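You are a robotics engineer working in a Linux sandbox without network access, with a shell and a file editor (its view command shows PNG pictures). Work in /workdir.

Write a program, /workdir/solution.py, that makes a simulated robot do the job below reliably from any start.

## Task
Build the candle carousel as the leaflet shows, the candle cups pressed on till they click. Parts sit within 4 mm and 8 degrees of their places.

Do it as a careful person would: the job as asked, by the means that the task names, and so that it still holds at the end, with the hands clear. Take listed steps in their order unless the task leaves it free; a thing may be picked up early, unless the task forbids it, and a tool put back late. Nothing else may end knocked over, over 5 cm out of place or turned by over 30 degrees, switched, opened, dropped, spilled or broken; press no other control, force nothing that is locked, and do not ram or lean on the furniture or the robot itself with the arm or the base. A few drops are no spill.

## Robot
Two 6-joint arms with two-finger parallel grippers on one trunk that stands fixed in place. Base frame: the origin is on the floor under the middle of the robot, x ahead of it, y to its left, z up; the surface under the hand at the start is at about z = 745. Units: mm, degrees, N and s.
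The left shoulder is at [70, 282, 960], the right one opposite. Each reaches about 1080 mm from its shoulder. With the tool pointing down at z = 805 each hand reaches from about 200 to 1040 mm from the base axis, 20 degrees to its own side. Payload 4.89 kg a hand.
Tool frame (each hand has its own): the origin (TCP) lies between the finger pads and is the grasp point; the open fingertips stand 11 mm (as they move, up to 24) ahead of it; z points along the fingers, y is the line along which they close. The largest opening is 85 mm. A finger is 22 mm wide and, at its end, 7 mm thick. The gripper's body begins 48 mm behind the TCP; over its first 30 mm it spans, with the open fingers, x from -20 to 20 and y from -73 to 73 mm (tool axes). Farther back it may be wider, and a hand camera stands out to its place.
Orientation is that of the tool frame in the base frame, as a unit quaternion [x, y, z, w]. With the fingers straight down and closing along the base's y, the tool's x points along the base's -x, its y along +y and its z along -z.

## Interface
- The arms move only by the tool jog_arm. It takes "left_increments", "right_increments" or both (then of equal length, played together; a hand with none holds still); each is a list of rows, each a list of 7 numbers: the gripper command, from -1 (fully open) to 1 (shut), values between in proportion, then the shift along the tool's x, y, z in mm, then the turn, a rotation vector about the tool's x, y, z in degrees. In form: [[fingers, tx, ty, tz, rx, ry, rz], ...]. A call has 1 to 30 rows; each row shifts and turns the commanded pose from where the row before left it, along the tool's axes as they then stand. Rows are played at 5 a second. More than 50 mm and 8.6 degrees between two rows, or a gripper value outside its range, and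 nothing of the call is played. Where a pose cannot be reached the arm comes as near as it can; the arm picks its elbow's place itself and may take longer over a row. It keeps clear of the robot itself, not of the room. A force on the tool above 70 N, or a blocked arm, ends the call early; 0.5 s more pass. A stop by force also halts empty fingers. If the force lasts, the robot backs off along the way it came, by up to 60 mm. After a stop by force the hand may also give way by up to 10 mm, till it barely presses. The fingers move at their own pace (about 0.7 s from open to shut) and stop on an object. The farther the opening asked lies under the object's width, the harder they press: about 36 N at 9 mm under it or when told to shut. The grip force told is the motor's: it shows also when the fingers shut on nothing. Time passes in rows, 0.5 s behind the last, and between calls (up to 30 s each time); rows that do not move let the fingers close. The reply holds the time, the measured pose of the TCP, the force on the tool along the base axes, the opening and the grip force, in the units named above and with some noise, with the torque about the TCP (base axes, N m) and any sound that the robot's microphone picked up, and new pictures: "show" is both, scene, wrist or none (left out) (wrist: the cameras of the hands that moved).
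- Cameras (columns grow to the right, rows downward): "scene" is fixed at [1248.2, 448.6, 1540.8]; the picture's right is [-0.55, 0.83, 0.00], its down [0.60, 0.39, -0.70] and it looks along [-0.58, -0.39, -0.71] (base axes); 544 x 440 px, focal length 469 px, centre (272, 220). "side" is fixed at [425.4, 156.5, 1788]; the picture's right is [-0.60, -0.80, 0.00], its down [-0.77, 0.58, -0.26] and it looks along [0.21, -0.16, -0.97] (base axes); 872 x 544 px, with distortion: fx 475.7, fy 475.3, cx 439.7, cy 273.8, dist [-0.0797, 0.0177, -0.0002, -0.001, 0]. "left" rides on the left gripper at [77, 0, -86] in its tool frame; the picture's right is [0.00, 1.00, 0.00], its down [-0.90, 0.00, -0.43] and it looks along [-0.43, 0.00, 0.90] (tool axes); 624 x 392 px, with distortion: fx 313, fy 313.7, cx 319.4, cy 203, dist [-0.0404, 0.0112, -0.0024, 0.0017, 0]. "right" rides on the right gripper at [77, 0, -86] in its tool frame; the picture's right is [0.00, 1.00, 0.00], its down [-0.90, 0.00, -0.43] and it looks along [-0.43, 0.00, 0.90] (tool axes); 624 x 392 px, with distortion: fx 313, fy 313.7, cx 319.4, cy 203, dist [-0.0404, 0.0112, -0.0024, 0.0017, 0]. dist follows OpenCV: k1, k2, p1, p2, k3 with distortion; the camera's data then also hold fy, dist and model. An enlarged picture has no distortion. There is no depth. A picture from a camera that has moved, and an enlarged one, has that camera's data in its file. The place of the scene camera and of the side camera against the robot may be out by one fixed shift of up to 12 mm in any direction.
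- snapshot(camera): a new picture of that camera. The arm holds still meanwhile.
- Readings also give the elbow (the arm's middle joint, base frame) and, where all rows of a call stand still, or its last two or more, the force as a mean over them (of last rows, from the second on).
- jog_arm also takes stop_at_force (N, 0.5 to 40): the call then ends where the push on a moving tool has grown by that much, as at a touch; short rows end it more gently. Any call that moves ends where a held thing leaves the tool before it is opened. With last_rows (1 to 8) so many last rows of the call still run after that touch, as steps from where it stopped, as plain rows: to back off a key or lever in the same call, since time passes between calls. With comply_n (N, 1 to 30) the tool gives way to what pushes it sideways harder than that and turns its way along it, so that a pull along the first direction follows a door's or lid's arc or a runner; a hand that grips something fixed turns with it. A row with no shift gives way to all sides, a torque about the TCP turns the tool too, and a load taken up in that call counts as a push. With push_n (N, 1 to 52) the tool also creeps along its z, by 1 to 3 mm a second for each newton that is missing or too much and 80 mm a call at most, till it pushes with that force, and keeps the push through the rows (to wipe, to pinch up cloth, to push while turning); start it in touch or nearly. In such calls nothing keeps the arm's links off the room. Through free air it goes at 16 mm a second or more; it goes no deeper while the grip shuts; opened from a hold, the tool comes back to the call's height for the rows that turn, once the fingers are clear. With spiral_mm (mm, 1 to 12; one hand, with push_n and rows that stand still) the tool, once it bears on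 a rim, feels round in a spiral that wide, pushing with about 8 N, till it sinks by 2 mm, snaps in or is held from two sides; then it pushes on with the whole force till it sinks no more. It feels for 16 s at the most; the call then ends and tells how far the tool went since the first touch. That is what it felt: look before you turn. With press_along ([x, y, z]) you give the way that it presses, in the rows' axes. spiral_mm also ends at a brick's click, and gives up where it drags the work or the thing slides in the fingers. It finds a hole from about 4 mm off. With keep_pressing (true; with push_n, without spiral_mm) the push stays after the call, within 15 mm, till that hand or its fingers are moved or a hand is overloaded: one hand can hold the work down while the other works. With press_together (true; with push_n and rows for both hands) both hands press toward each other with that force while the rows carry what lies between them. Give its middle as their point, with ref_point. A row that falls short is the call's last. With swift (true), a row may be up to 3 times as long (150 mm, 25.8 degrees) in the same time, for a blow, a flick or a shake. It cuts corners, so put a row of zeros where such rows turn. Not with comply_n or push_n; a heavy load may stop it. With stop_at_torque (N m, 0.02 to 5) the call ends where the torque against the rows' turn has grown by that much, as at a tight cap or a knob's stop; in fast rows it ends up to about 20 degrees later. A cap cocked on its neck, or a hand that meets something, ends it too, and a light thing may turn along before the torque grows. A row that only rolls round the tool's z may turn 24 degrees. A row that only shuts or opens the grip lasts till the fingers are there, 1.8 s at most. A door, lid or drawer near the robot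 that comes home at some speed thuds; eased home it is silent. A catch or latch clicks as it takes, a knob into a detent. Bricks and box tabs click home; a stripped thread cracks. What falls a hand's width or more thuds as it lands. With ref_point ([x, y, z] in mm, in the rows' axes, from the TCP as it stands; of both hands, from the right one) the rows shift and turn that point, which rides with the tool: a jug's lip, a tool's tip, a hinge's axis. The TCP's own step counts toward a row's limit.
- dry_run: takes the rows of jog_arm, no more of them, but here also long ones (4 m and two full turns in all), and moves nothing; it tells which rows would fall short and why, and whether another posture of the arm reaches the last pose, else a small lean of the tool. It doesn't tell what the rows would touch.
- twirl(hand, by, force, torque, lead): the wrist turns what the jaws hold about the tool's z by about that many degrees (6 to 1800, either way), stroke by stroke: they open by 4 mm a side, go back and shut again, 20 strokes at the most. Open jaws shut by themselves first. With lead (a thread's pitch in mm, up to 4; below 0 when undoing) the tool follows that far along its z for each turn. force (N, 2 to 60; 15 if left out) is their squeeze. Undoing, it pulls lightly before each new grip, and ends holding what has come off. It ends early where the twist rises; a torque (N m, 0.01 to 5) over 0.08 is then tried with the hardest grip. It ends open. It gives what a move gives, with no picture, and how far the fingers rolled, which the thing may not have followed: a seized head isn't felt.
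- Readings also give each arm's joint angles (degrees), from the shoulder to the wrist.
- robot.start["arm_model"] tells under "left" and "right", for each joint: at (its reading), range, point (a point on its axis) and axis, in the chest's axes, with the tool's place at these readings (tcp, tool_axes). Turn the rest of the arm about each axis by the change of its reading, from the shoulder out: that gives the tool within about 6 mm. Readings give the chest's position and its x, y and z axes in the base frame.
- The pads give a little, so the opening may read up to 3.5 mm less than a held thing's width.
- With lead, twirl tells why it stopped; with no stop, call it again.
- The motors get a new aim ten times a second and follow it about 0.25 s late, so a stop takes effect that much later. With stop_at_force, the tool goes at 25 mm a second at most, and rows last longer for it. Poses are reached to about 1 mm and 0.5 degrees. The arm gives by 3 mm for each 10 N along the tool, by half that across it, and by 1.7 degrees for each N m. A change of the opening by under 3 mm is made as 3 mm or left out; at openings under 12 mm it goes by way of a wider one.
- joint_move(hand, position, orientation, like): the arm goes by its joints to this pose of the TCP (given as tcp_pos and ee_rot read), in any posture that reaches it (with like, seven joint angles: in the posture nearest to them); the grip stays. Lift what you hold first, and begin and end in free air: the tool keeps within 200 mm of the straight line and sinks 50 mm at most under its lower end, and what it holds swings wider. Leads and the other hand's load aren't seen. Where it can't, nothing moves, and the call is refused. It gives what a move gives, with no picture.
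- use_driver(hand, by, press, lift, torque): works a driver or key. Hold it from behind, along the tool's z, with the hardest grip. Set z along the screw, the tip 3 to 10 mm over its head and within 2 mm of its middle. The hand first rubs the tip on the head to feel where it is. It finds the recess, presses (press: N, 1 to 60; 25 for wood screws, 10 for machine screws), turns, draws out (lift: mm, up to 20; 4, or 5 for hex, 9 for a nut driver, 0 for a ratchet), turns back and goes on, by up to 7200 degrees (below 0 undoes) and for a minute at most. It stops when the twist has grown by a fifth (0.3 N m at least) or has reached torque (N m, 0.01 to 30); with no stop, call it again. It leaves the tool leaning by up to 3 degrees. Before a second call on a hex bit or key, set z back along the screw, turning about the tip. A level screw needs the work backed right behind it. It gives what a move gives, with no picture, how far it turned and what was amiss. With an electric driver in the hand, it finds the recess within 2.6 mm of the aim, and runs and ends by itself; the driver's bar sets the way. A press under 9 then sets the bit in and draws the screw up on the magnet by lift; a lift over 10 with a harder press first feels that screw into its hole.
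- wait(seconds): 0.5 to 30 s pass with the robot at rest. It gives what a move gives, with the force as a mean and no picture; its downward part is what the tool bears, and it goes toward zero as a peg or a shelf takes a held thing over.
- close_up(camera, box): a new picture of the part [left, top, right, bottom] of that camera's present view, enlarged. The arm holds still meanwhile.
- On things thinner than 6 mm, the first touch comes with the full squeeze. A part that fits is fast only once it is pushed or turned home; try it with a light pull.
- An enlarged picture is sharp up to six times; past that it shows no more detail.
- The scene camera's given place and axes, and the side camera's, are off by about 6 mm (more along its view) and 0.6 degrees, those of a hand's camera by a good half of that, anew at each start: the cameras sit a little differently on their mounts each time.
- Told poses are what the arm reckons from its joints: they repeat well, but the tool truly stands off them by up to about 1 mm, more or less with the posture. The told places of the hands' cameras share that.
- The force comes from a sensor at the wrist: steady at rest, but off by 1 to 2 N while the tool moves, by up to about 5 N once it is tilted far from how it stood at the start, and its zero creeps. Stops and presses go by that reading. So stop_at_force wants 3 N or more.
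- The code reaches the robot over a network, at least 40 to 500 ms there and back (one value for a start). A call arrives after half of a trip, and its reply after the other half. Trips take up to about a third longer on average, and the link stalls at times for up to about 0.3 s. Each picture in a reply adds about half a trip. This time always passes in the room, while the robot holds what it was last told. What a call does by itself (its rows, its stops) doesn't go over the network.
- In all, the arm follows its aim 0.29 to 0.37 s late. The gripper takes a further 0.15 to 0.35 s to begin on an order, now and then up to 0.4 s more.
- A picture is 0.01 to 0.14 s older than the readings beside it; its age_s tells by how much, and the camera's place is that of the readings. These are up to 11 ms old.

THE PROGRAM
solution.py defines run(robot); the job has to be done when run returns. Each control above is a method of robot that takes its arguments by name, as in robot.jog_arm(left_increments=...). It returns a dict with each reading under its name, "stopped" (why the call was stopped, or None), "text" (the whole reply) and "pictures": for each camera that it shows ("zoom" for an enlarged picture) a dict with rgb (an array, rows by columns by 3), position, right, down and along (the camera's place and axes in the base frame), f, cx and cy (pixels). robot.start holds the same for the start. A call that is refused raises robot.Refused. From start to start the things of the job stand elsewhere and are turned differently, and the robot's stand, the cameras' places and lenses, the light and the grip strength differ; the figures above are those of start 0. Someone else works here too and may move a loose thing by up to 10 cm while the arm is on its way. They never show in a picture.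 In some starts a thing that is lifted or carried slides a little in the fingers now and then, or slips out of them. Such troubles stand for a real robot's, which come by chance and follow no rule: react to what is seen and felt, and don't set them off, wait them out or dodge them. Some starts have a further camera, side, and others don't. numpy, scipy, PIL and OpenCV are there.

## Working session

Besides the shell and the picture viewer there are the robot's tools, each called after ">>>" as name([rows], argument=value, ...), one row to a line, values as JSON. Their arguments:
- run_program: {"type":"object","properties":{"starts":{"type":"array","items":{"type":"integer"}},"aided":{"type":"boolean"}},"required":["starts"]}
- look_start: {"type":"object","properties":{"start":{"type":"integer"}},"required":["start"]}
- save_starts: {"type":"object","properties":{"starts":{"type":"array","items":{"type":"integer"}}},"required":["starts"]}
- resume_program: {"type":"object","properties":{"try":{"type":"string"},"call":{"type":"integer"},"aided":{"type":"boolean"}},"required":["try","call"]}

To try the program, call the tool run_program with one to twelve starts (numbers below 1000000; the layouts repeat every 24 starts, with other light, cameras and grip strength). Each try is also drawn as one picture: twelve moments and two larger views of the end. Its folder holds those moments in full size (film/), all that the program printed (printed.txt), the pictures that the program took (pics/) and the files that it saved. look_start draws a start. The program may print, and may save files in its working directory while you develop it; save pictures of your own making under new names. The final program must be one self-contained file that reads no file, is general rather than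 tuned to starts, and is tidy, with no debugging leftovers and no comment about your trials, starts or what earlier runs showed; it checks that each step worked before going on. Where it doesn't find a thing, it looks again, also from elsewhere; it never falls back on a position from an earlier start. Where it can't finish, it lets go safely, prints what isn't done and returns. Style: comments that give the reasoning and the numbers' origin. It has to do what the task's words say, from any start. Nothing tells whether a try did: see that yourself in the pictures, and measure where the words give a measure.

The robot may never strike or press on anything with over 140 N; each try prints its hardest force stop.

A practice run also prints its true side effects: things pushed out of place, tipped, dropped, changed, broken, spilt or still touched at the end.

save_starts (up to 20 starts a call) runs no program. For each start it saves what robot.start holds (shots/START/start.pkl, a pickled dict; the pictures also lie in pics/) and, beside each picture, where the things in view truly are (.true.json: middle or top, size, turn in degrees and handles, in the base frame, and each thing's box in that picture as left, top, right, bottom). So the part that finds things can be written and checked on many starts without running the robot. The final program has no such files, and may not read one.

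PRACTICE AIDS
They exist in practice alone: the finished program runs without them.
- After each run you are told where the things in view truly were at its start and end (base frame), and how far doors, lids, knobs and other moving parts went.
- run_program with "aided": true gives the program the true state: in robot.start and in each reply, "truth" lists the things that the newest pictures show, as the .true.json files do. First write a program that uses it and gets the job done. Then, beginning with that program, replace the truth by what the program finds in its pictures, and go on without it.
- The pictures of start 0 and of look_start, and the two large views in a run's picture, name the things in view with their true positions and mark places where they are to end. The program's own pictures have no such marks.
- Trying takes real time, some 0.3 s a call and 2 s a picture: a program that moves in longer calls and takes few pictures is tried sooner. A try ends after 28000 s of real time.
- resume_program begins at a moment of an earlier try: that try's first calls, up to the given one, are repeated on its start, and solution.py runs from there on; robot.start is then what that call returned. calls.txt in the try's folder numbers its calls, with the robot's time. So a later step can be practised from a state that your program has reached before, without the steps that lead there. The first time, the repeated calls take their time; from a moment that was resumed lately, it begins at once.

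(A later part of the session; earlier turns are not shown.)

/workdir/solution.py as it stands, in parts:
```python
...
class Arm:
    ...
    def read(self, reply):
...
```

```bash
cd /workdir && wc -l src/*.py && cat dev/build.py && cat dev/trace.py && tail -60 tmp/o3.txt | cut -c1-200
```

```text
    96 src/a_base.py
   157 src/b_shapes.py
   109 src/c_parts.py
   182 src/d_vision.py
   226 src/e_arm.py
   227 src/f_room.py
   104 src/g_layout.py
   231 src/h_find.py
   270 src/i_plan.py
   316 src/j_bench.py
   299 src/k_job.py
  2217 total
import sys,glob
src=''.join(open(f).read() for f in sorted(glob.glob('/workdir/src/*.py')))
for f in sys.argv[1:]: src+='\n\n'+open(f).read()
open('/workdir/solution.py','w').write(src)
# ---- development tracing (not part of the final program)
import pickle, time, traceback
np.set_printoptions(precision=1,suppress=True,linewidth=200)
LOG=open('log.txt','w');T0=time.time();CLOCK=[0];DEPTH=[0];NV=[0]
def log(*a): print('%5.0f %4.0f'%(CLOCK[0],time.process_time()),' '*DEPTH[0],*a,file=LOG,flush=True)
def P(t): return f"{t[:3,3]}{np.degrees(rotvec(t))}"
def D(a,b): return offset(a,b)*[1,1,1,57.3,57.3,57.3]
def N(p): return f"{p.kind}{p.centre.round().astype(int)}t{angle_between(p.pose[:3,2],Z):.0f}"
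def packv(v): return dict(jpg=cv2.imencode('.jpg',v.rgb,[cv2.IMWRITE_JPEG_QUALITY,95])[1],camera=v.camera,told=v.told,f=v.f,centre=v.centre,tool=v.tool,tint=v.tint,opening=getattr(v,'opening',0),held=getattr(v,'held',None))
def state(job):
    r=job.room;ix={id(p):k for k,p in enumerate(r.parts)}
    return dict(mat=r.mat,leaflet=r.leaflet.corners,clutter=r.clutter,parts=[(p.kind,p.pose,ix.get(id(p.parent)),p.seat) for p in r.parts],
        arms=[dict(name=a.name,at=a.at,aim=a.aim,mount=a.mount,bias=a.bias,tint=a.tint,opening=a.opening,asked=a.asked,ready=a in job.ready,active=a is job.active,way_out=a.way_out,
        held=a.held and (a.held[0].kind,a.held[1],a.grasp.width,a.grasp.opening,a.held[0].pose)) for a in job.arms],regrasp=job.regrasp)
def dump(tag,job,views=(),**k):
    NV[0]+=1;pickle.dump(dict(tag=tag,state=state(job),views=[packv(v) for v in views],**k),open('d%03d_%s.pkl'%(NV[0],tag),'wb'));return 'd%03d'%NV[0]
def patch(cls,name):
    def deco(f):
        old=getattr(cls,name)
        def new(*a,**k): return f(old,*a,**k)
        setattr(cls,name,new)
    return deco
def nest(cls,name,desc=lambda *a,**k:''):
    @patch(cls,name)
    def _(old,*a,**k):
        log('>',name,desc(*a,**k));DEPTH[0]+=1
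        try: return old(*a,**k)
        except (Setback,Impasse) as e:
            if not getattr(e,'told',0): e.told=1;log('!!',type(e).__name__,e)
            raise
        finally: DEPTH[0]-=1
NCALL=[0]
@patch(Arm,'read')
def _(old,a,reply):
    old(a,reply);CLOCK[0]=reply.get('clock',0)
    extra=[l[:110] for l in a.text.split('\n') if not l.startswith(('left_','right_','chest','clock','left joints','right joints','stops so','hardest')) and l.strip() and 'as was asked' not in l]
    if extra and CLOCK[0]>0: log('   TEXT',' / '.join(extra))
@patch(Arm,'look')
def _(old,a,points=None):
    v=old(a,points);v.opening=a.opening;v.held=a.held and (a.held[0].kind,a.held[1]);return v
@patch(Arm,'creep')
def _(old,a,goal,force=8.,step=5.):
    r=old(a,goal,force,step)
    if not r or step<5: log('creep',force,r,'off',D(a.at,goal),'F',a.force,'w',a.opening)
    return r
@patch(Arm,'go')
def _(old,a,goal,step=40.,**k):
    r=old(a,goal,step,**k)
    if step<5 and not k: log('go',r,'off',D(a.at,goal)[:3],'F',a.force,'w',a.opening)
    return r
@patch(Bench,'travel')
def _(old,j,arm,goal,opening=None):
    r=old(j,arm,goal,opening)
    if not r: log('no route',arm.name,P(arm.aim),'->',P(goal),dump('route',j,goal=goal,opening=opening))
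    return r
@patch(Bench,'views_of')
def _(old,j,arm,points,count,*a,**k):
    r=old(j,arm,points,count,*a,**k)
    if len(r)<count: log('views',len(r),'of',count)
    return r
@patch(Bench,'calibrate')
def _(old,j,arm):
    old(j,arm);log('calibrated',arm.name,arm in j.ready,P(arm.mount),'bias',arm.bias,'base',P(j.base.pose))
@patch(Bench,'review')
def _(old,j,views,low,high,doubted=None):
    before={p:(N(p),p.pose) for p in j.loose()};d=dump('review',j,views,low=low,high=high,doubted=doubted and j.room.parts.index(doubted));old(j,views,low,high,doubted)
    log('review',d,len(views),'gone',[v[0] for p,v in before.items() if p not in j.room.parts],'new',[N(p) for p in j.room.parts if p not in before and not p.parent and p is not j.base],
        'moved',[(N(p),D(p.pose,v[1]).round().tolist()) for p,v in before.items() if p in j.room.parts and np.max(np.abs(D(p.pose,v[1]))/[1,1,1,2,2,2])>2.5],'missing',j.missing())
@patch(Bench,'follow')
def _(old,j,thing,views,reach=3.):
    t=thing.pose;r=old(j,thing,views,reach)
    log('follow',thing.kind,r,D(thing.pose,t),'yaw %.0f'%heading((inv(j.base.pose)@thing.pose)[:3,0]),'' if r else dump('follow',j,views,thing=j.room.parts.index(thing)));return r
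_sits=Bench.sits
def sits_(kind,t,seat):
    r=_sits(kind,t,seat)
    if norm(t[:3,3]-seat[:3,3])<15: log('sits',kind,r,P(inv(seat)@t))
    return r
Bench.sits=staticmethod(sits_)
@patch(Job,'check_hold')
def _(old,j,arm,*a):
    h=arm.held[1];v=old(j,arm,*a);w=View.__new__(View);w.__dict__={**v.__dict__,'blockers':v.blockers[:1]};p=arm.held[0]
    log('hold',D(arm.held[1],h),'sup %.2f'%support(p.shape,v.tool@arm.held[1],[w],slack=.35),'w',arm.opening,dump('hold',j,[v],was=h));return v
_plan=plan_move
def plan_move(room,part,options,handicaps,targets,*more):
    t=time.process_time();r=_plan(room,part,options,handicaps,targets,*more)
    if r:
        g=r[1].grasp;log('plan',N(part),r[0].name,'ROUGH'*g.rough,'close',inv(g.hold)[:3,1],'dir',inv(g.hold)[:3,2],'cost %.1f'%g.cost,'tip',move(inv(g.hold),[0,0,fingertip(g.width)]),'w %.1f'%g.width,g.opening,'tilts %.0f %.0f'%tuple(angle_between(s.tool[:3,2],-Z) for s in r[1:]),'target',r[2].target,'of',len(targets),'%.1fs'%(time.process_time()-t))
    else: log('NO PLAN',N(part),len(targets),'%.1fs'%(time.process_time()-t))
    return r
_rsu=right_side_up
def right_side_up(t,views,blockers):
    r=_rsu(t,views,blockers)
    if np.dot(r[:3,2],t[:3,2])<0: log('flip',t[:3,3],'to tilt %.0f'%angle_between(r[:3,2],Z))
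    return r
nest(Job,'fetch',lambda j,k:k+' '+dump('fetch',j)+' call %d'%NCALL[0]);nest(Job,'insert',lambda j,a:a.name+' '+dump('insert',j)+' call %d'%NCALL[0]);nest(Job,'put_down',lambda j,a:dump('put',j)+' call %d'%NCALL[0])
nest(Job,'recover',lambda j,s:str(s));nest(Bench,'inspect');nest(Bench,'search',lambda j,k:k);nest(Bench,'scan',lambda j,p,r,d=None:f'{p} {r}');nest(Bench,'get_bearings');nest(Bench,'find_base');nest(Job,'finish')
@patch(Bench,'verify')
def _(old,j,part):
    r=old(j,part);log('verified' if r else 'NOT VERIFIED',N(part));return r
class Counting:
    def __init__(s,r): s.r=r;s.start=r.start;s.Refused=r.Refused
    def __getattr__(s,k):
        f=getattr(s.r,k)
        def g(*a,**kw): NCALL[0]+=1;return f(*a,**kw)
        return g
_run=run
def run(robot):
    pickle.dump({k:v for k,v in robot.start.items() if k in ('arm_model','chest position','chest axes')},open('start.pkl','wb'))
    try: _run(Counting(robot))
    except Exception: log(traceback.format_exc());print(traceback.format_exc()[-600:])
    log('END real %.0f'%(time.time()-T0))
   stage vane[ 884 -276  760]t28 r ROUGH w17.5/30 dir[ 0.1  0.4 -0.9] tip[5. 3. 1.] c4.4 tilts 0 1 tgt [ 670. -174.] 2.8s
        -> roll -27 drop -0
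   stage vane[628 130 756]t91 l  w15.0/22 dir[ 0.  1. -0.] tip[-0. -1.  8.] c3.9 tilts 9 42 tgt [699. 134.] 2.0s
        -> roll -48 drop 4
   {'direct': 19, 'stage': 2}
== 18
   direct turntable[681 149 766]t1 l  w18.0/31 dir[ 0.1  0.5 -0.9] tip[ 2.  9. 15.] c2.7 tilts 30 30 tgt 0 10.6s
   stage vane[872 140 760]t28 l ROUGH w21.3/34 dir[-0.1  0.4 -0.9] tip[-4.  0.  1.] c5.8 tilts 13 13 tgt [ 670. -159.] 4.0s
        -> roll -27 drop 0
   stage vane[956 255 756]t90 l  w15.0/22 dir[-0.3  1.  -0. ] tip[-2.  2.  8.] c2.7 tilts 6 44 tgt [694. 135.] 1.4s
        -> roll -48 drop 8
   stage vane[ 969 -297  754]t85 r ROUGH w2.7/10 dir[ 0.1 -0.9 -0.4] tip[30. -1.  8.] c6.9 tilts 27 34 tgt [ 657. -132.] 1.6s
        -> roll 30 drop 0
   {'direct': 19, 'stage': 3}
== 19
   direct hub[ 724 -318  770]t0 r  w19.8/33 dir[-0.  0. -1.] tip[-0.  0. 12.] c2.5 tilts 0 0 tgt 0 7.5s
   stage vane[853 247 764]t27 l ROUGH w19.0/32 dir[ 0.2  0.3 -0.9] tip[-1. -0.  9.] c5.8 tilts 13 8 tgt [ 667. -179.] 3.0s
        -> roll -27 drop 0
   stage vane[ 875 -324  761]t29 r ROUGH w18.9/32 dir[ 0.1  0.5 -0.9] tip[1. 4. 1.] c5.2 tilts 0 1 tgt [685. 126.] 2.4s
        -> roll -27 drop -0
   stage vane[ 778 -211  759]t27 r ROUGH w17.4/30 dir[ 0.1  0.4 -0.9] tip[5. 2. 3.] c4.7 tilts 0 1 tgt [ 750. -254.] 3.3s
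        -> roll -27 drop 0
   stage vane[949 205 754]t57 l ROUGH w18.3/32 dir[ 0.2  0.9 -0.4] tip[-2.  2. 15.] c8.2 tilts 13 38 tgt [695. 128.] 1.2s
        -> roll -27 drop -0
   {'direct': 19, 'stage': 4}
== 20
   direct turntable[654 358 767]t0 l  w18.0/31 dir[-0.1  0.5 -0.9] tip[-2.  9. 15.] c2.7 tilts 30 30 tgt 0 6.0s
   stage tree[ 759 -477  754]t103 r ROUGH w22.6/36 dir[-0.9  0.   0.4] tip[-5.  0. 19.] c4.3 tilts 13 13 tgt [681.  94.] 1.4s
   stage candle[971 -45 759]t76 r  w13.8/27 dir[ 1.  0. -0.] tip[ 3.  0. 26.] c2.4 tilts 20 90 tgt [649.  89.] 0.7s
   direct hub[ 716 -346  770]t0 r  w19.8/33 dir[-0.  0. -1.] tip[-0.  0. 12.] c2.5 tilts 0 0 tgt 0 7.4s
   stage vane[757 149 765]t29 l ROUGH w18.0/30 dir[ 0.2  0.5 -0.8] tip[-0. -1.  9.] c5.5 tilts 13 7 tgt [673. 119.] 4.8s
        -> roll -27 drop -0
   stage vane[835 341 760]t28 l ROUGH w17.9/30 dir[ 0.1  0.4 -0.9] tip[5. 3. 1.] c4.7 tilts 0 1 tgt [ 671. -176.] 2.1s
        -> roll -27 drop 0
   stage vane[ 891 -290  760]t28 r ROUGH w22.5/36 dir[ 0.1  0.4 -0.9] tip[-5.  9.  2.] c5.2 tilts 0 1 tgt [ 649. -179.] 4.2s
        -> roll -27 drop 0
   {'direct': 19, 'stage': 5}
== 21
   stage candle[976  87 752]t90 l ROUGH w14.9/28 dir[-1.   0.1  0.2] tip[-2.  0. 24.] c5.1 tilts 13 13 tgt [ 681. -145.] 0.7s
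   direct hub[ 726 -378  769]t0 r  w19.8/33 dir[-0.  0. -1.] tip[-0.  0. 12.] c2.5 tilts 0 0 tgt 0 6.1s
   stage vane[773 165 765]t32 l ROUGH w19.0/32 dir[ 0.2  0.4 -0.9] tip[-1. -1.  9.] c5.8 tilts 13 3 tgt [ 668. -179.] 4.1s
        -> roll -27 drop 0
   stage vane[746 264 764]t67 l ROUGH w19.2/32 dir[-0.   0.8 -0.6] tip[-0.  2.  6.] c5.1 tilts 13 7 tgt [672. 123.] 1.7s
        -> roll -48 drop 0
   stage vane[880 378 761]t28 l ROUGH w23.3/36 dir[ 0.3  0.5 -0.8] tip[1. 1. 6.] c5.3 tilts 13 13 tgt [671. 237.] 1.3s
        -> roll -27 drop 0
   {'direct': 19, 'stage': 4}
== 22
   direct hub[ 769 -334  770]t0 r  w19.8/33 dir[-0.  0. -1.] tip[-0.  0. 12.] c2.5 tilts 0 0 tgt 0 6.7s
   stage vane[ 872 -231  761]t27 r ROUGH w18.8/32 dir[ 0.3  0.6 -0.8] tip[1. 2. 4.] c4.6 tilts 13 12 tgt [ 674. -181.] 2.4s
        -> roll -27 drop 0
   stage vane[ 908 -376  760]t27 r  w11.1/18 dir[ 0.5  0.  -0.9] tip[ 5.  0. 11.] c3.6 tilts 33 34 tgt [ 645. -172.] 2.1s
        -> roll -27 drop 0
   {'direct': 19, 'stage': 2}
== 23
   stage candle[976 181 751]t90 l ROUGH w14.7/28 dir[-1.   0.1  0.2] tip[-2.  0. 24.] c5.3 tilts 13 13 tgt [ 681. -175.] 0.6s
   direct hub[ 661 -306  770]t0 r  w19.8/33 dir[-0.  0. -1.] tip[-0.  0. 12.] c2.5 tilts 0 0 tgt 0 7.1s
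   stage vane[957 243 753]t48 l ROUGH w23.3/30 dir[-0.1  0.8 -0.5] tip[-7.  7.  9.] c4.7 tilts 13 33 tgt [690.  76.] 1.0s
        -> roll -27 drop 4
   {'direct': 19, 'stage': 2}
```

```bash
cd /workdir && cat src/k_job.py
```

```text
# ---------------------------------------------------------------------------------------------
# Building.
# ---------------------------------------------------------------------------------------------

GIVE = 0.3  # mm that the arm gives along the tool for each newton

# The ways to put a part down for a new grasp: first those that leave it right side up, then those that leave
# it on its side, as half a turn takes two goes. A vane rolled by -50 to 35 degrees settles right side up.
LAY_BY_RESTS = {"cup": [[np.eye(4)], [RESTS["cup"][3]]], "spindle": [RESTS["spindle"][1:]],
                "vane": [[RESTS["vane"][0], *(turn(X, roll) for roll in (0, -48, 30))],
                         [turn(X, roll) for roll in (-90, 90, -108, 104)]]}


class Job(Bench):
    def __init__(self, robot):
        super().__init__(robot)
        self.regrasp = False  # whether the part in the hand is to be put down again

    def lacking(self):
        """The kinds that are not yet all in the carousel, in the leaflet's order, with how many are not."""
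        built = [p.kind for p in self.room.parts if p.parent]
        return {kind: KIT[kind] - built.count(kind) for kind in SEATS if built.count(kind) < KIT[kind]}

    def seat_targets(self, kind):
        """The free seats, their poses and their costs. Far seats go first, as fewer grasps reach them."""
        seats = self.free_seats(kind)
        poses = [seat_pose(kind, *seat) for seat in seats]
        ranges = np.array([min(norm(t[:3, 3] - arm.kin.shoulder) for arm in self.ready) for t in poses])
        return seats, poses, (ranges.max() - ranges) / 60

    def lay_by_targets(self, part, *others):
        """Sets of poses to put a part down in, with costs and the drop allowed; last come those that don't right it."""
        for rests in LAY_BY_RESTS.get(part.kind, [[np.eye(4)]]) + [[pose(t[:3, :3])] for t in (part.pose, *others)]:
            poses, penalties = lay_bys(self.room, part, rests, self.base, self.random)
            if poses:
                yield poses, penalties, 12 if part.kind == "vane" or rests[0][2, 2] < 1 else 0

    def plan(self, part):
        """(arm, stance for taking, stance for putting): to a seat if some grasp serves for that, or else to a lay-by."""
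        arm = self.arm_for(part.centre)
        handicaps = {other: 1.5 * (other is not arm) for other in self.ready}
        if part.kind not in (*PEG_PERIOD, "vane"):
            part.pose = part.pose @ turn(Z, heading(part.pose[2, :3]))  # One of the spins then has the fingers close level.
        # A cup is pressed on hard, and under that load a leaning arm would give way sideways.
        options = [g for g in grasps(part.kind) if part.kind != "cup" or g.pitch < 20]
        plan = plan_move(self.room, part, options, handicaps, *self.seat_targets(part.kind)[1:])
        self.regrasp = not plan
        if self.regrasp:
            options = grasps(part.kind) + rough_grasps(self.room, arm, part, self.random)
            plans = (plan_move(self.room, part, options, handicaps, *targets) for targets in self.lay_by_targets(part))
            plan = next(filter(None, plans), None)
        return plan

    def fetch(self, kind):
        """Takes up one more part of a kind, with a grasp that can seat it if there is one."""
        if not self.loose(kind):
            self.search(kind)
        if not self.loose(kind):
            raise Setback(f"no {kind} can be found")
        # First what lies on the carousel, and then what the arm that is out can take.
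        part = min(self.loose(kind), key=lambda p: (p.tries, norm(p.centre - self.base.centre) > 100,
                                                    self.arm_for(p.centre) is not self.active, -p.centre[2]))
        part.tries += 1
        arm, was = self.arm_for(part.centre), part.centre
        local = move(inv(self.room.mat), was)
        views = self.views_of(arm, part.outline(22), 3, [part])
        self.review(views, local - 60, local + 60, part)
        near = [p for p in self.loose(kind) if p is part or norm(p.centre - was) < 30]
        if not near:
            raise Setback(f"a {kind} is no longer where it was", was)
        part = min(near, key=lambda p: norm(p.centre - was))
        plan = self.plan(part)
        if not plan:
            raise Setback(f"a {kind} lies where no grasp gets at it")
        self.pick(plan[0], part, plan[1])

    def pick(self, arm, part, stance):
        grasp, blockers = stance.grasp, self.room.blockers(part)
        part.pose = stance.tool @ grasp.hold
        self.enter(arm, stance.tool, stance.retreat, 35, grasp.opening)
        # A last look: the part may have been moved, and from here the arm's own errors cancel.
        view = arm.look(part.outline(8))
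        t = fit(part.shape, part.pose, [view], belief(0.6, 1), 2, blockers)
        if len(visible_edges(part.shape, t, view, blockers)[0]) > 30 and support(part.shape, t, [view], blockers) < 0.35:
            raise Setback(f"a {part.kind} is no longer where it was", part.centre)
        tool = t @ inv(grasp.hold)
        arm.creep(tool, 6, 4)
        short = (inv(arm.at) @ tool)[:3, 3]
        if norm(short) > 2.5:
            raise Setback("something is in the fingers' way", part.centre)
        arm.grip(0)
        if not grasp.narrowest < arm.opening < grasp.width + 2:
            arm.grip(grasp.opening)
            raise Setback(f"the fingers have not shut squarely on a {part.kind}", part.centre)
        self.room.parts.remove(part)
        part.tries = 0
        hold = shift(short * [1, 0, 1]) @ grasp.hold  # The fingers have centred it.
        if grasp.rough and arm.opening < grasp.width - 1.2:
            hold = squared(part.kind, hold, arm.opening)
        arm.held, arm.grasp = (part, hold), grasp
        arm.way_out = shift(stance.lift) @ tool
        arm.withdraw()
        self.check_hold(arm)

    def check_hold(self, arm, also=np.zeros((0, 3))):
        """Measures how the part lies in the fingers. Gives the picture, which shows the points in `also` too."""
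        part, hold = arm.held
        view = arm.look(np.vstack([move(arm.at @ hold, 1.1 * part.shape.corners), also]))
        shape, tool = part.shape, view.tool
        view.blockers = [(fingers(round(arm.opening) - 2), tool)]  # Edges that graze a pad show poorly.
        pads = np.array([0, 0, fingertip(arm.opening) - 7])
        guess, pivot = tool @ hold, move(inv(hold), pads)
        if part.kind in PEG_PERIOD:  # A disc rolls a little as the pads close on its boss.
            guess = max((guess @ turn(Z, a) for a in sorted(range(-20, 21, 2), key=abs)), key=lambda t: support(shape, t, [view]))
        # Between the pads a part can slide in their plane and turn about the line of closing, and little else.
        # One picture tells little along its line of sight, so the plainer story wins unless it fits clearly worse.
        plumb = tool @ turn(Y, -np.degrees(np.arctan2(tool[2, 0], -tool[2, 2])))
        firm, sagged = belief((0.7, 0.5, 0.7), 1, tool), belief((0.7, 0.5, 5), 1, plumb)
        swung = belief((3, 0.5, 5), (1.5, 15, 1.5), plumb)
        poses = [fit(shape, guess, [view], prior, reach, pivot=pivot) for prior, reach in ((firm, 2), (sagged, 5), (swung, 5))]
        scores = [support(shape, t, [view], slack=0.35) for t in poses]
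        if max(scores) < 0.6:
            starts = [tool @ shift([x, 0, z]) @ turn_about(pads, Y, a) @ hold
                      for x, z, a in corners(range(-9, 10, 3), range(-6, 16, 3), range(-30, 31, 10))]
            start = max(starts, key=lambda t: support(shape, t, [view], slack=1.5))
            poses.append(fit(shape, guess, [view], swung, 3, pivot=pivot, start=start))
            scores.append(support(shape, poses[-1], [view], slack=0.35))
        t = poses[int(np.argmax(np.maximum(scores, 0.3) + [0.13, 0.09, 0, 0][:len(scores)]))]
        arm.held = (part, inv(tool) @ t)
        view.blockers.append((shape, t))
        return view

    def stance_for(self, arm, *targets):
        """The best way to have the part in the hand at one of the targets, or None."""
        part, hold = arm.held
        grasp = Grasp(hold, arm.grasp.width, arm.grasp.opening)
        result = cheapest([Stances(self.room, arm, part, [grasp], *targets)])
        return result and result[1][0]

    def let_go(self, arm, stance):
        """Opens the fingers, once the arm no longer presses, and takes the hand away."""
        if arm.force[2] > 3:
            arm.go(shift(GIVE * (arm.force[2] - 1.5) * Z) @ arm.aim)
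        (part, hold), arm.held = arm.held, None
        part.pose, part.tries = arm.at @ hold, 0
        self.room.parts.append(part)
        arm.grip(stance.grasp.opening)
        arm.way_out = shift(stance.retreat) @ arm.aim

    def put_down(self, arm):
        """Puts the part in the hand down on a free spot of the mat."""
        part, hold = arm.held
        stance = next(filter(None, (self.stance_for(arm, *targets) for targets in self.lay_by_targets(part, DOWN @ hold))), None)
        if not stance:
            raise Impasse(f"there is no place to put a {part.kind} down")
        self.enter(arm, stance.tool, stance.lift, 25)
        if part.tries < 3:
            part.tries += 1
            self.check_hold(arm)
        tool = stance.tool @ stance.grasp.hold @ inv(arm.held[1])
        if arm.creep(shift(5 * Z) @ tool, 5):
            arm.creep(shift(-1.5 * Z) @ tool, 4, 1.5)
        self.let_go(arm, stance)
        arm.withdraw()

    def insert(self, arm):
        """Seats the part in the hand."""
        part = arm.held[0]
        part.tries += 1
        seats, poses, penalties = self.seat_targets(part.kind)
        stance = part.tries <= 4 and self.stance_for(arm, poses, penalties)
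        if not stance:
            self.regrasp, part.tries = True, 0
            return
        parent, seat = seats[stance.target]
        depth = SEATS[part.kind][2]
        mouth = move(poses[stance.target], np.array(corners((-18, 18), (-18, 18), (depth - 12, depth + 4))))
        toward = heading(parent.centre - arm.kin.shoulder)
        turns = [stance.tool] + [leaning(toward, tilt, toward) for tilt in (0, 25)]
        views = self.views_of(arm, np.vstack([parent.outline(5), mouth]), 2, [parent], turns)
        if not self.follow(parent, views):
            raise Setback(f"the {parent.kind} is not as it was", parent.centre)
        stance = self.stance_for(arm, [seat_pose(part.kind, parent, seat)])
        if not stance:
            return
        home = inv(parent.pose) @ stance.tool @ stance.grasp.hold
        self.enter(arm, stance.tool, stance.lift, depth + 14)
        self.follow(parent, views + [self.check_hold(arm, mouth)])
        home = parent.pose @ home
        change = offset(home @ inv(arm.held[1]), stance.tool)
        if norm(change[:3]) > 5 or np.degrees(norm(change[3:])) > 5:
            return  # The part has slid, so the way in has to be planned anew.
        if not self.push_home(arm, home, depth):
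            return
        self.let_go(arm, stance)
        self.mount(part, parent, seat)
        arm.withdraw()
        if part.kind != "cup" and not self.verify(part):
            raise Setback(f"a {part.kind} has not stayed in its seat", part.centre)

    def push_home(self, arm, home, depth):
        """Slides the part in the hand to its pose `home` from `depth` mm above. Tells whether it got there."""
        def tool_at(height):
            return home @ shift(height * Z) @ inv(arm.held[1])

        def height():
            return (inv(home) @ arm.at @ arm.held[1])[2, 3]

        # The chamfers take up about 2 mm. A repeated try aims a little to one side, another one each time.
        tries = arm.held[0].tries
        home = shift(ring(1.2 * (tries > 2), self.random.uniform(0, 360))) @ home
        if not arm.go(tool_at(depth + 10), stop_at_force=6) or not arm.creep(tool_at(depth + 2), 6, 3):
            return False
        if depth > 40 and arm.creep(tool_at(depth - 10), 6, 2):
            arm.creep(tool_at(10))  # Once threaded, a long way is gone faster.
        if arm.held[0].kind != "cup":
            for force in (5, 8, 12):
                arm.creep(tool_at(-5), force, 2)
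                if height() < 1.5:
                    return True
            return False
        arm.creep(tool_at(-5), 5, 2)
        if height() > depth + 0.5:
            return False
        # A cup's catch holds it 3 to 5 mm high. Aiming below the seat loads the arm like a spring, up to about 60 N.
        for under in (3, 6, 9, 12, 14):
            arm.go(tool_at(-under), 2)
            clicked = "snap" in arm.text or "click" in arm.text
            if clicked or arm.stopped or arm.force[2] > 55:
                break
        arm.go(tool_at(0), 3)
        if not clicked:
            self.check_hold(arm)
        return clicked or height() < 1.5

    def recover(self, setback):
        """Takes stock after a setback: first of the carousel, if that may have suffered, then of the loose parts."""
        if self.active:
            self.active.withdraw()
        if setback.near is not None:
            if norm((setback.near - self.base.centre)[:2]) < 170:
                self.inspect()
            self.scan(setback.near, 130)

    def build(self):
        """Each round does what comes next for the carousel as it is seen to be, so mishaps are made good."""
        self.get_bearings()
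        setback, idle, fewest = None, 0, sum(KIT.values())
        while idle < 24:  # rounds since the carousel last grew; a part takes two, or four with a new grasp
            try:
                idle, lacking, last, setback = idle + 1, self.lacking(), setback, None
                if sum(lacking.values()) < fewest:
                    idle, fewest = 0, sum(lacking.values())
                if last:
                    self.recover(last)
                elif self.active.held and (self.regrasp or self.active.held[0].kind != next(iter(lacking))):
                    self.put_down(self.active)
                elif self.active.held:
                    self.insert(self.active)
                elif lacking:
                    self.fetch(next(iter(lacking)))
                elif self.inspect():
                    return
            except Setback as trouble:
                setback = trouble
                print(f"Setback: {trouble}.")
        raise Impasse("the tries for the next part are used up")

    def finish(self):
        """Puts down what is still held and takes the hands clear."""
        arm = self.active
        for _ in range(4):
            try:
                if arm and arm.held:
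                    self.put_down(arm)
                if arm:
                    self.park(arm)
                return
            except (Setback, Impasse):
                if arm.held and arm.way_out is None:  # Failing a free spot, straight down onto whatever is there.
                    top, arm.held = arm.aim, None
                    arm.creep(shift((self.room.mat[2, 3] - top[2, 3]) * Z) @ top, 4)
                    arm.grip(arm.grasp.opening)
                    arm.way_out = top


def run(robot):
    job = None
    try:
        job = Job(robot)
        job.build()
        print("The carousel is built.")
    except (Impasse, Setback, robot.Refused) as reason:
        left = ", ".join(f"{n} x {kind}" for kind, n in (job.lacking() if job else KIT).items())
        print(f"Not done, as {reason}. Not in the carousel: {left}.")
    if job:
        job.finish()
```

```bash
cd /workdir && grep -c "NO PLAN\|LOOP" tmp/o3.txt; python3 dev/build.py dev/trace.py && python3 -c "import ast;ast.parse(open('solution.py').read())" && cat src/j_bench.py
```

```text
0


# ---------------------------------------------------------------------------------------------
# Looking round the bench, and keeping the room's model true to it.
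# ---------------------------------------------------------------------------------------------

# In the leaflet's order: what each kind goes on, its seats there, and how far it slides to get home.
SEATS = {"cup": ("base", [shift(ring(PIN_CIRCLE, a, BASE_TOP)) for a in (0, 120, 240)], 6),
         "spindle": ("base", [shift(BASE_TOP * Z)], BUSH_TOP - BASE_TOP),
         "turntable": ("spindle", [shift(COLLAR_TOP * Z) @ turn(Z, 60)], 140 - COLLAR_TOP),
         "tree": ("turntable", [shift(ring(PEG_CIRCLE, a, 6)) for a in (0, 120, 240)], 9),
         "candle": ("cup", [shift(9 * Z)], 12),
         "hub": ("spindle", [shift(122 * Z) @ turn(Z, 30)], 18),
         "vane": ("hub", [turn(Z, a) @ shift([TAB_CIRCLE, 0, 6]) for a in range(0, 360, 60)], 12),
         "finial": ("hub", [shift(24 * Z)], 8)}
WORKTOP = np.array([(-195, -530), (260, 500)])  # where parts can lie within reach, in the mat's frame


class Impasse(Exception):
    """The job cannot be finished."""


def seat_pose(kind, parent, seat):
    return parent.pose @ SEATS[kind][1][seat]


def first_sight(robot, arms):
    """The mat's pose from the first pictures; failing that, from new ones with the hands higher and tipped outward."""
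    pictures = robot.start["pictures"]
    for _ in range(3):
        views = {name: whole_view(picture) for name, picture in pictures.items()}
        mat = find_mat(list(views.values()))
        if mat is not None:
            return fit(MAT + BASE.placed(BASE_ON_MAT), mat, [views[arm.name] for arm in arms],
                       belief((10, 10, 1), (0.1, 0.1, 1.5)), 15)
        for arm in arms:
            arm.go(shift(40 * Z) @ arm.aim @ turn(Y, -8))
        pictures = {name: robot.snapshot(camera=name)["pictures"][name] for name in pictures}
    raise Impasse("the mat with the kit is nowhere to be seen")


class Bench:
    """Only one arm is out over the mat at a time; the other one waits, drawn back."""

    def __init__(self, robot):
        self.arms = [Arm(robot, name) for name in ("left", "right")]
        self.room = Room(self.arms, first_sight(robot, self.arms))
        self.base = Thing("base", BASE, self.room.mat @ BASE_ON_MAT)
        self.room.parts.append(self.base)
        self.ready, self.active = [], None  # the arms whose cameras are calibrated, and the one that is out
        self.random = np.random.default_rng(2)

    # Getting about

    def travel(self, arm, goal, opening=None):
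        """Takes the tool through free air to the goal. Tells whether there was a way."""
        arm.withdraw()
        path = self.room.route(arm, goal, max(opening or 0, arm.opening))
        if path and not arm.jog(path, opening):
            raise Setback(f"the {arm.name} arm was stopped on its way", arm.at[:3, 3])
        return bool(path)

    def enter(self, arm, tool, way, height, opening=None):
        """Goes to free air along `way` from a tool pose, and from there in to that height over it."""
        self.use(arm)
        if not self.travel(arm, shift(way) @ tool, opening):
            raise Setback(f"the {arm.name} arm finds no way")
        arm.way_out = arm.aim
        if norm(way) > height and not arm.creep(shift(height * unit(way)) @ tool):
            raise Setback("something is in the hand's way", tool[:3, 3])

    def park(self, arm):
        toward = heading(self.room.mat[:3, 3] - arm.kin.shoulder)
        for reach, part, height in itertools.product((370, 430, 500), (0.3, 0.6, 1), (1080, 1020)):
            place = arm.kin.shoulder * [1, 1, 0] + ring(reach, part * toward, height)
            if self.travel(arm, shift(place) @ leaning(0, 0, part * toward), 0):
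                return

    def use(self, arm):
        if self.active not in (None, arm):
            self.park(self.active)
        self.active = arm

    def arm_for(self, point, loyalty=80.0):
        """The nearer arm; the one that is out stays at work unless it is that much farther off."""
        if self.active and self.active.held:
            return self.active
        return min(self.ready, key=lambda arm: norm(point - arm.kin.shoulder) - loyalty * (arm is self.active))

    def views_of(self, arm, points, count, but=(), turns=None, **options):
        """Pictures of these points from different sides."""
        self.use(arm)
        arm.withdraw()
        toward = heading(points.mean(0) - arm.kin.shoulder)
        turns = turns or [leaning(toward, tilt, toward) for tilt in (10, 0, 30)]
        tools = self.room.outlooks(arm, points, turns, count, arm.opening, but, **options)
        tools.sort(key=lambda tool: norm(tool[:3, 3] - arm.aim[:3, 3]))
        return [arm.look(points) for tool in tools if self.travel(arm, tool)]

    # Getting started

    def feel(self, arm, base):
        """The base's pose with its height as a fingertip finds it, and how sure that height is.

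        Pictures alone leave a doubt of about 1 mm between the base's height and the camera's.
        """
        toward = heading(base[:3, 3] - arm.kin.shoulder)
        tool = shift(base[:3, 3] + ring(-40, toward, BASE_TOP + fingertip(0))) @ leaning(0, 0, toward)
        way, gap = self.room.shaft(arm, shift(15 * Z) @ tool, Z, 0, self.room.things())
        if gap >= TIGHTEST:
            self.enter(arm, tool, way + 15 * Z, 5, 0)
            if not arm.creep(shift(-5 * Z) @ tool, 3, 1) and abs(arm.at[2, 3] - tool[2, 3]) < 3:
                return shift((arm.at[2, 3] - tool[2, 3]) * Z) @ base, 0.1
        return base, 3

    def calibrate(self, arm):
        """Learns how a hand's camera sits, with the hand turned and tipped every way over the base."""
        toward, views = heading(self.base.centre - arm.kin.shoulder), []
        for tilt, roll in ((30, 0), (10, 90), (15, 170), (0, 0), (10, -90), (30, -110)):
            views += self.views_of(arm, self.base.outline(9), 1, [self.base], [leaning(toward, tilt, toward - roll)])
        if len(views) < 3:
            return
        mount, base = fit_mount(self.base.pose, 3, views)
        if support(BASE, base, views) < 0.55:
            self.find_base(views)
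            return
        mount, base = fit_mount(*self.feel(arm, base), views)
        if not self.ready:
            self.base.pose = base
            self.room.lay_out(shift((base[2, 3] - self.room.mat[2, 3]) * Z) @ self.room.mat)
        arm.mount, arm.tint = mount, mat_tint(views, self.room.mat, self.room.blockers())
        if norm(self.base.pose[:3, 3] - base[:3, 3]) < 3:  # Any more than that, and the base has been moved.
            arm.bias = self.base.pose[:3, 3] - base[:3, 3]
        else:
            self.base.pose = base
        self.ready.append(arm)

    def get_bearings(self):
        for arm in self.arms:
            self.park(arm)
        for arm in self.arms * 2:
            if arm not in self.ready and norm(self.base.centre - arm.kin.shoulder) < 1060:
                self.calibrate(arm)
        if not self.ready:
            raise Impasse("no hand camera gets a clear view of the base")
        mat = self.room.mat
        behind = move(mat, corners(np.linspace(180, 400, 3), np.linspace(-300, 300, 5), (0, 220)))
        for arm in self.ready[::-1]:
            turns = [leaning(heading(behind.mean(0) - arm.kin.shoulder), tilt, heading(mat[:3, 0])) for tilt in (30, 15)]
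            leaflet = find_leaflet(self.views_of(arm, behind, 3, turns=turns, distances=(450, 550)), mat)
            if leaflet:
                self.room.leaflet = leaflet
                break
        views = self.sweep()
        whole = join([MAT] + [shape.placed(t) for shape, t in FIXTURES])
        self.room.lay_out(fit(whole, mat, views, belief((5, 5, 0.02), (0.01, 0.01, 1)), 8, [(BASE, self.base.pose)]))
        # The spindle has too little colour to be found by it, so its holder is the first place to look.
        self.room.parts.append(Thing("spindle", SHAPES["spindle"], self.room.mat @ FIXTURES[-1][1]))
        self.review(views, *WORKTOP, self.room.parts[-1])
        if not self.missing().get("spindle"):
            self.room.clutter = SHAPES["candle"].high[2] + 6

    # Loose parts

    def loose(self, kind=None):
        return [p for p in self.room.parts if p is not self.base and not p.parent and kind in (None, p.kind)]

    def missing(self):
        """How many of each kind are unaccounted for."""
        known = [p.kind for p in self.room.parts] + [arm.held[0].kind for arm in self.arms if arm.held]
        return {kind: n - known.count(kind) for kind, n in KIT.items() if n > known.count(kind)}

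    def sweep(self, jitter=0.0):
        """Pictures of the whole worktop, two of each of twelve overlapping tiles."""
        mat, views = self.room.mat, []
        tile = np.array(corners(np.linspace(-85, 85, 4), np.linspace(-140, 140, 4), (0, 30)))
        tiles = [move(mat, tile + [x, y, 0] + jitter * self.random.uniform(-1, 1, 3) * [1, 1, 0])
                 for y in (-390, -140, 110, 360) for x in (-130, 10, 150)]
        for arm in sorted(self.ready, key=lambda arm: arm is not self.active):
            for points in tiles:
                if self.arm_for(points.mean(0), 0) is arm:
                    toward = heading(points.mean(0) - arm.kin.shoulder)
                    turns = [leaning(toward, tilt, heading(mat[:3, 0])) for tilt in (0, 15, 30)]
                    views += self.views_of(arm, points, 2, turns=turns, distances=(300, 380))
        return views

    def review(self, views, low, high, doubted=None):
        """Brings the loose parts up to date with the views, and looks for missing ones in a box of the mat's frame.

        A part is struck off if its colour has gone; the doubted one is unless its edges are confirmed too.
        """
        loose = self.loose()
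        finder = Finder(self.room, views, loose)
        for part in loose:
            best = finder.best_views(part.centre)
            clear = [view for view in best if view.sees(part.outline(), finder.known).mean() > 0.8]
            if len(clear) >= 2 or part is doubted:
                seen = finder.refine(part.kind, part.pose, best)
                if seen:
                    part.pose = seen.pose
                elif part is doubted or finder.judge(part.kind, part.pose, clear).colour < 0.15:
                    self.room.parts.remove(part)
        if self.missing():
            found = Finder(self.room, views).find(self.missing(), low, high)
            self.room.parts += [Thing(seen.kind, SHAPES[seen.kind], seen.pose) for seen in found]
        for part in self.loose():
            self.adopt(part)

    def scan(self, point, radius, doubted=None):
        """Looks over the worktop round a point."""
        local = move(inv(self.room.mat), point)
        middle = np.clip(local[:2], *WORKTOP)
        low, high = np.clip([middle - radius, middle + radius], *WORKTOP)
        points = move(self.room.mat, corners(*np.linspace(low, high, 3).T, (0, np.clip(local[2], 20, 150))))
        self.review(self.views_of(self.arm_for(point), points, 3), low, high, doubted)

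    def search(self, kind):
        """Looks for a missing part all over the worktop, and then closely wherever its colour shows."""
        views = self.sweep(40)
        self.review(views, *WORKTOP)
        for seed in list(itertools.islice(Finder(self.room, views).seeds(TELLING_PAINT[kind], *WORKTOP), 5)):
            if kind in self.missing():
                self.scan(seed, 45)

    # The carousel

    def free_seats(self, kind):
        on, seats, _ = SEATS[kind]
        return [(parent, seat) for parent in self.room.parts for seat in range(len(seats))
                if parent.kind == on and (parent.parent or parent is self.base)
                and not any((p.kind, p.parent, p.seat) == (kind, parent, seat) for p in self.room.parts)]

    def mount(self, part, parent, seat):
        """Enters a part as being in its seat. Only a disc keeps the turn that it was seen to have."""
        part.parent, part.seat = parent, seat
        if part.kind not in PEG_PERIOD:
            self.room.set_pose(part, seat_pose(part.kind, parent, seat))

    @staticmethod
    def sits(kind, t, seat):
        """Whether a part at this pose is home, well within the 4 mm and 8 degrees asked for."""
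        miss = inv(seat) @ t
        askew = np.degrees(norm(rotvec(miss))) if kind == "vane" else angle_between(miss[:3, 2], Z)
        return abs(miss[2, 3]) < 2.2 and norm(miss[:2, 3]) < 3.5 and askew < 6.5

    def adopt(self, part):
        """A loose part that is seen in a free seat belongs to the carousel."""
        for parent, seat in self.free_seats(part.kind):
            if self.sits(part.kind, part.pose, seat_pose(part.kind, parent, seat)):
                self.mount(part, parent, seat)

    def follow(self, thing, views, reach=3.0):
        """Measures anew where a piece of the carousel is: the base slides, the spindle leans and the discs spin."""
        fixed = [p for p in self.room.parts if p.parent is thing and "spindle" not in (p.kind, thing.kind)]
        shape = join([thing.shape] + [p.shape.placed(inv(thing.pose) @ p.pose) for p in fixed])
        blockers = self.room.blockers(thing, *fixed)
        guess, prior = thing.pose, belief((3, 3, 0.02), (0.01, 0.01, 3))
        if thing.parent:
            guess, prior = seat_pose(thing.kind, thing.parent, thing.seat), belief((2, 2, 0.4), (1, 1, 3))
            guess = guess @ turn(Z, heading((inv(guess) @ thing.pose)[:3, 0]))
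        t = fit(shape, guess, views, prior, reach, blockers, np.zeros(3), thing.pose)
        if thing.kind in PEG_PERIOD or reach > 3:
            half = 180 if fixed else PEG_PERIOD.get(thing.kind, 120) // 2
            spin = max(range(-half, half, 3), key=lambda a: support(shape, t @ turn(Z, a), views[:2], blockers, 1.2) - abs(a) / 5000)
            t = fit(shape, guess @ turn(Z, spin), views, prior, 2, blockers, np.zeros(3), t @ turn(Z, spin))
        if support(shape, t, views, blockers) < 0.45:
            return False
        self.room.set_pose(thing, t)
        return True

    def find_base(self, views):
        """Finds the base by its colour after it has been moved, by up to 100 mm or a little more."""
        steps = np.arange(-126, 127, 6)
        poses = np.array([shift(move(self.room.mat, [x, y, 0]) - self.room.mat[:3, 3]) for x in steps for y in steps]) @ self.base.pose
        finder = Finder(self.room, views, [p for p in self.room.parts if p is self.base or p.parent])
        before = self.base.pose
        self.room.set_pose(self.base, poses[finder.colour(BASE, poses, views)[0].argmax()])
        if not self.follow(self.base, views, 8):
            self.room.set_pose(self.base, before)

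    def verify(self, part):
        """Looks closely at a part that ought to be in its seat. If it is not, it counts as loose or as missing."""
        parent, arm = part.parent, self.arm_for(part.centre)
        points = part.outline(12) if parent is self.base else np.vstack([part.outline(), parent.outline()])
        views = self.views_of(arm, points, 2, [part, parent])
        for last in (False, True):
            self.follow(parent, views)
            if part.kind in ("spindle", *PEG_PERIOD):
                self.follow(part, views)
            seen = Finder(self.room, views, [part]).refine(part.kind, part.pose, views, 2)
            if seen.edges > 0.4 and self.sits(part.kind, seen.pose, seat_pose(part.kind, parent, part.seat)):
                return True
            if not last:
                views += self.views_of(arm, part.outline(15), 3, [part])
        self.room.parts = [p for p in self.room.parts if not p.rides_on(part)]
        part.parent = part.seat = None
        self.scan(part.centre, 60, part)
        return part.parent is not None

    def inspect(self):
        """Goes over the whole carousel, from the base up. Tells whether all its parts are still in their seats."""
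        built = [p for p in self.room.parts if p.parent]
        points = np.vstack([p.outline() for p in [self.base, *built]])
        views = self.views_of(self.arm_for(self.base.centre), points, 4, [self.base, *built])
        if not self.follow(self.base, views):
            self.find_base(views)
        sound = True
        for part in sorted(built, key=lambda p: list(SEATS).index(p.kind)):
            if part.kind == "cup" or part not in self.room.parts:  # A cup that has clicked stays on.
                continue
            if part.kind in ("spindle", *PEG_PERIOD):
                self.follow(part, views)
            seen = Finder(self.room, views, [part]).refine(part.kind, part.pose, views, 2)
            if seen.edges < 0.4 or not self.sits(part.kind, seen.pose, seat_pose(part.kind, part.parent, part.seat)):
                sound &= self.verify(part)
        return sound
```

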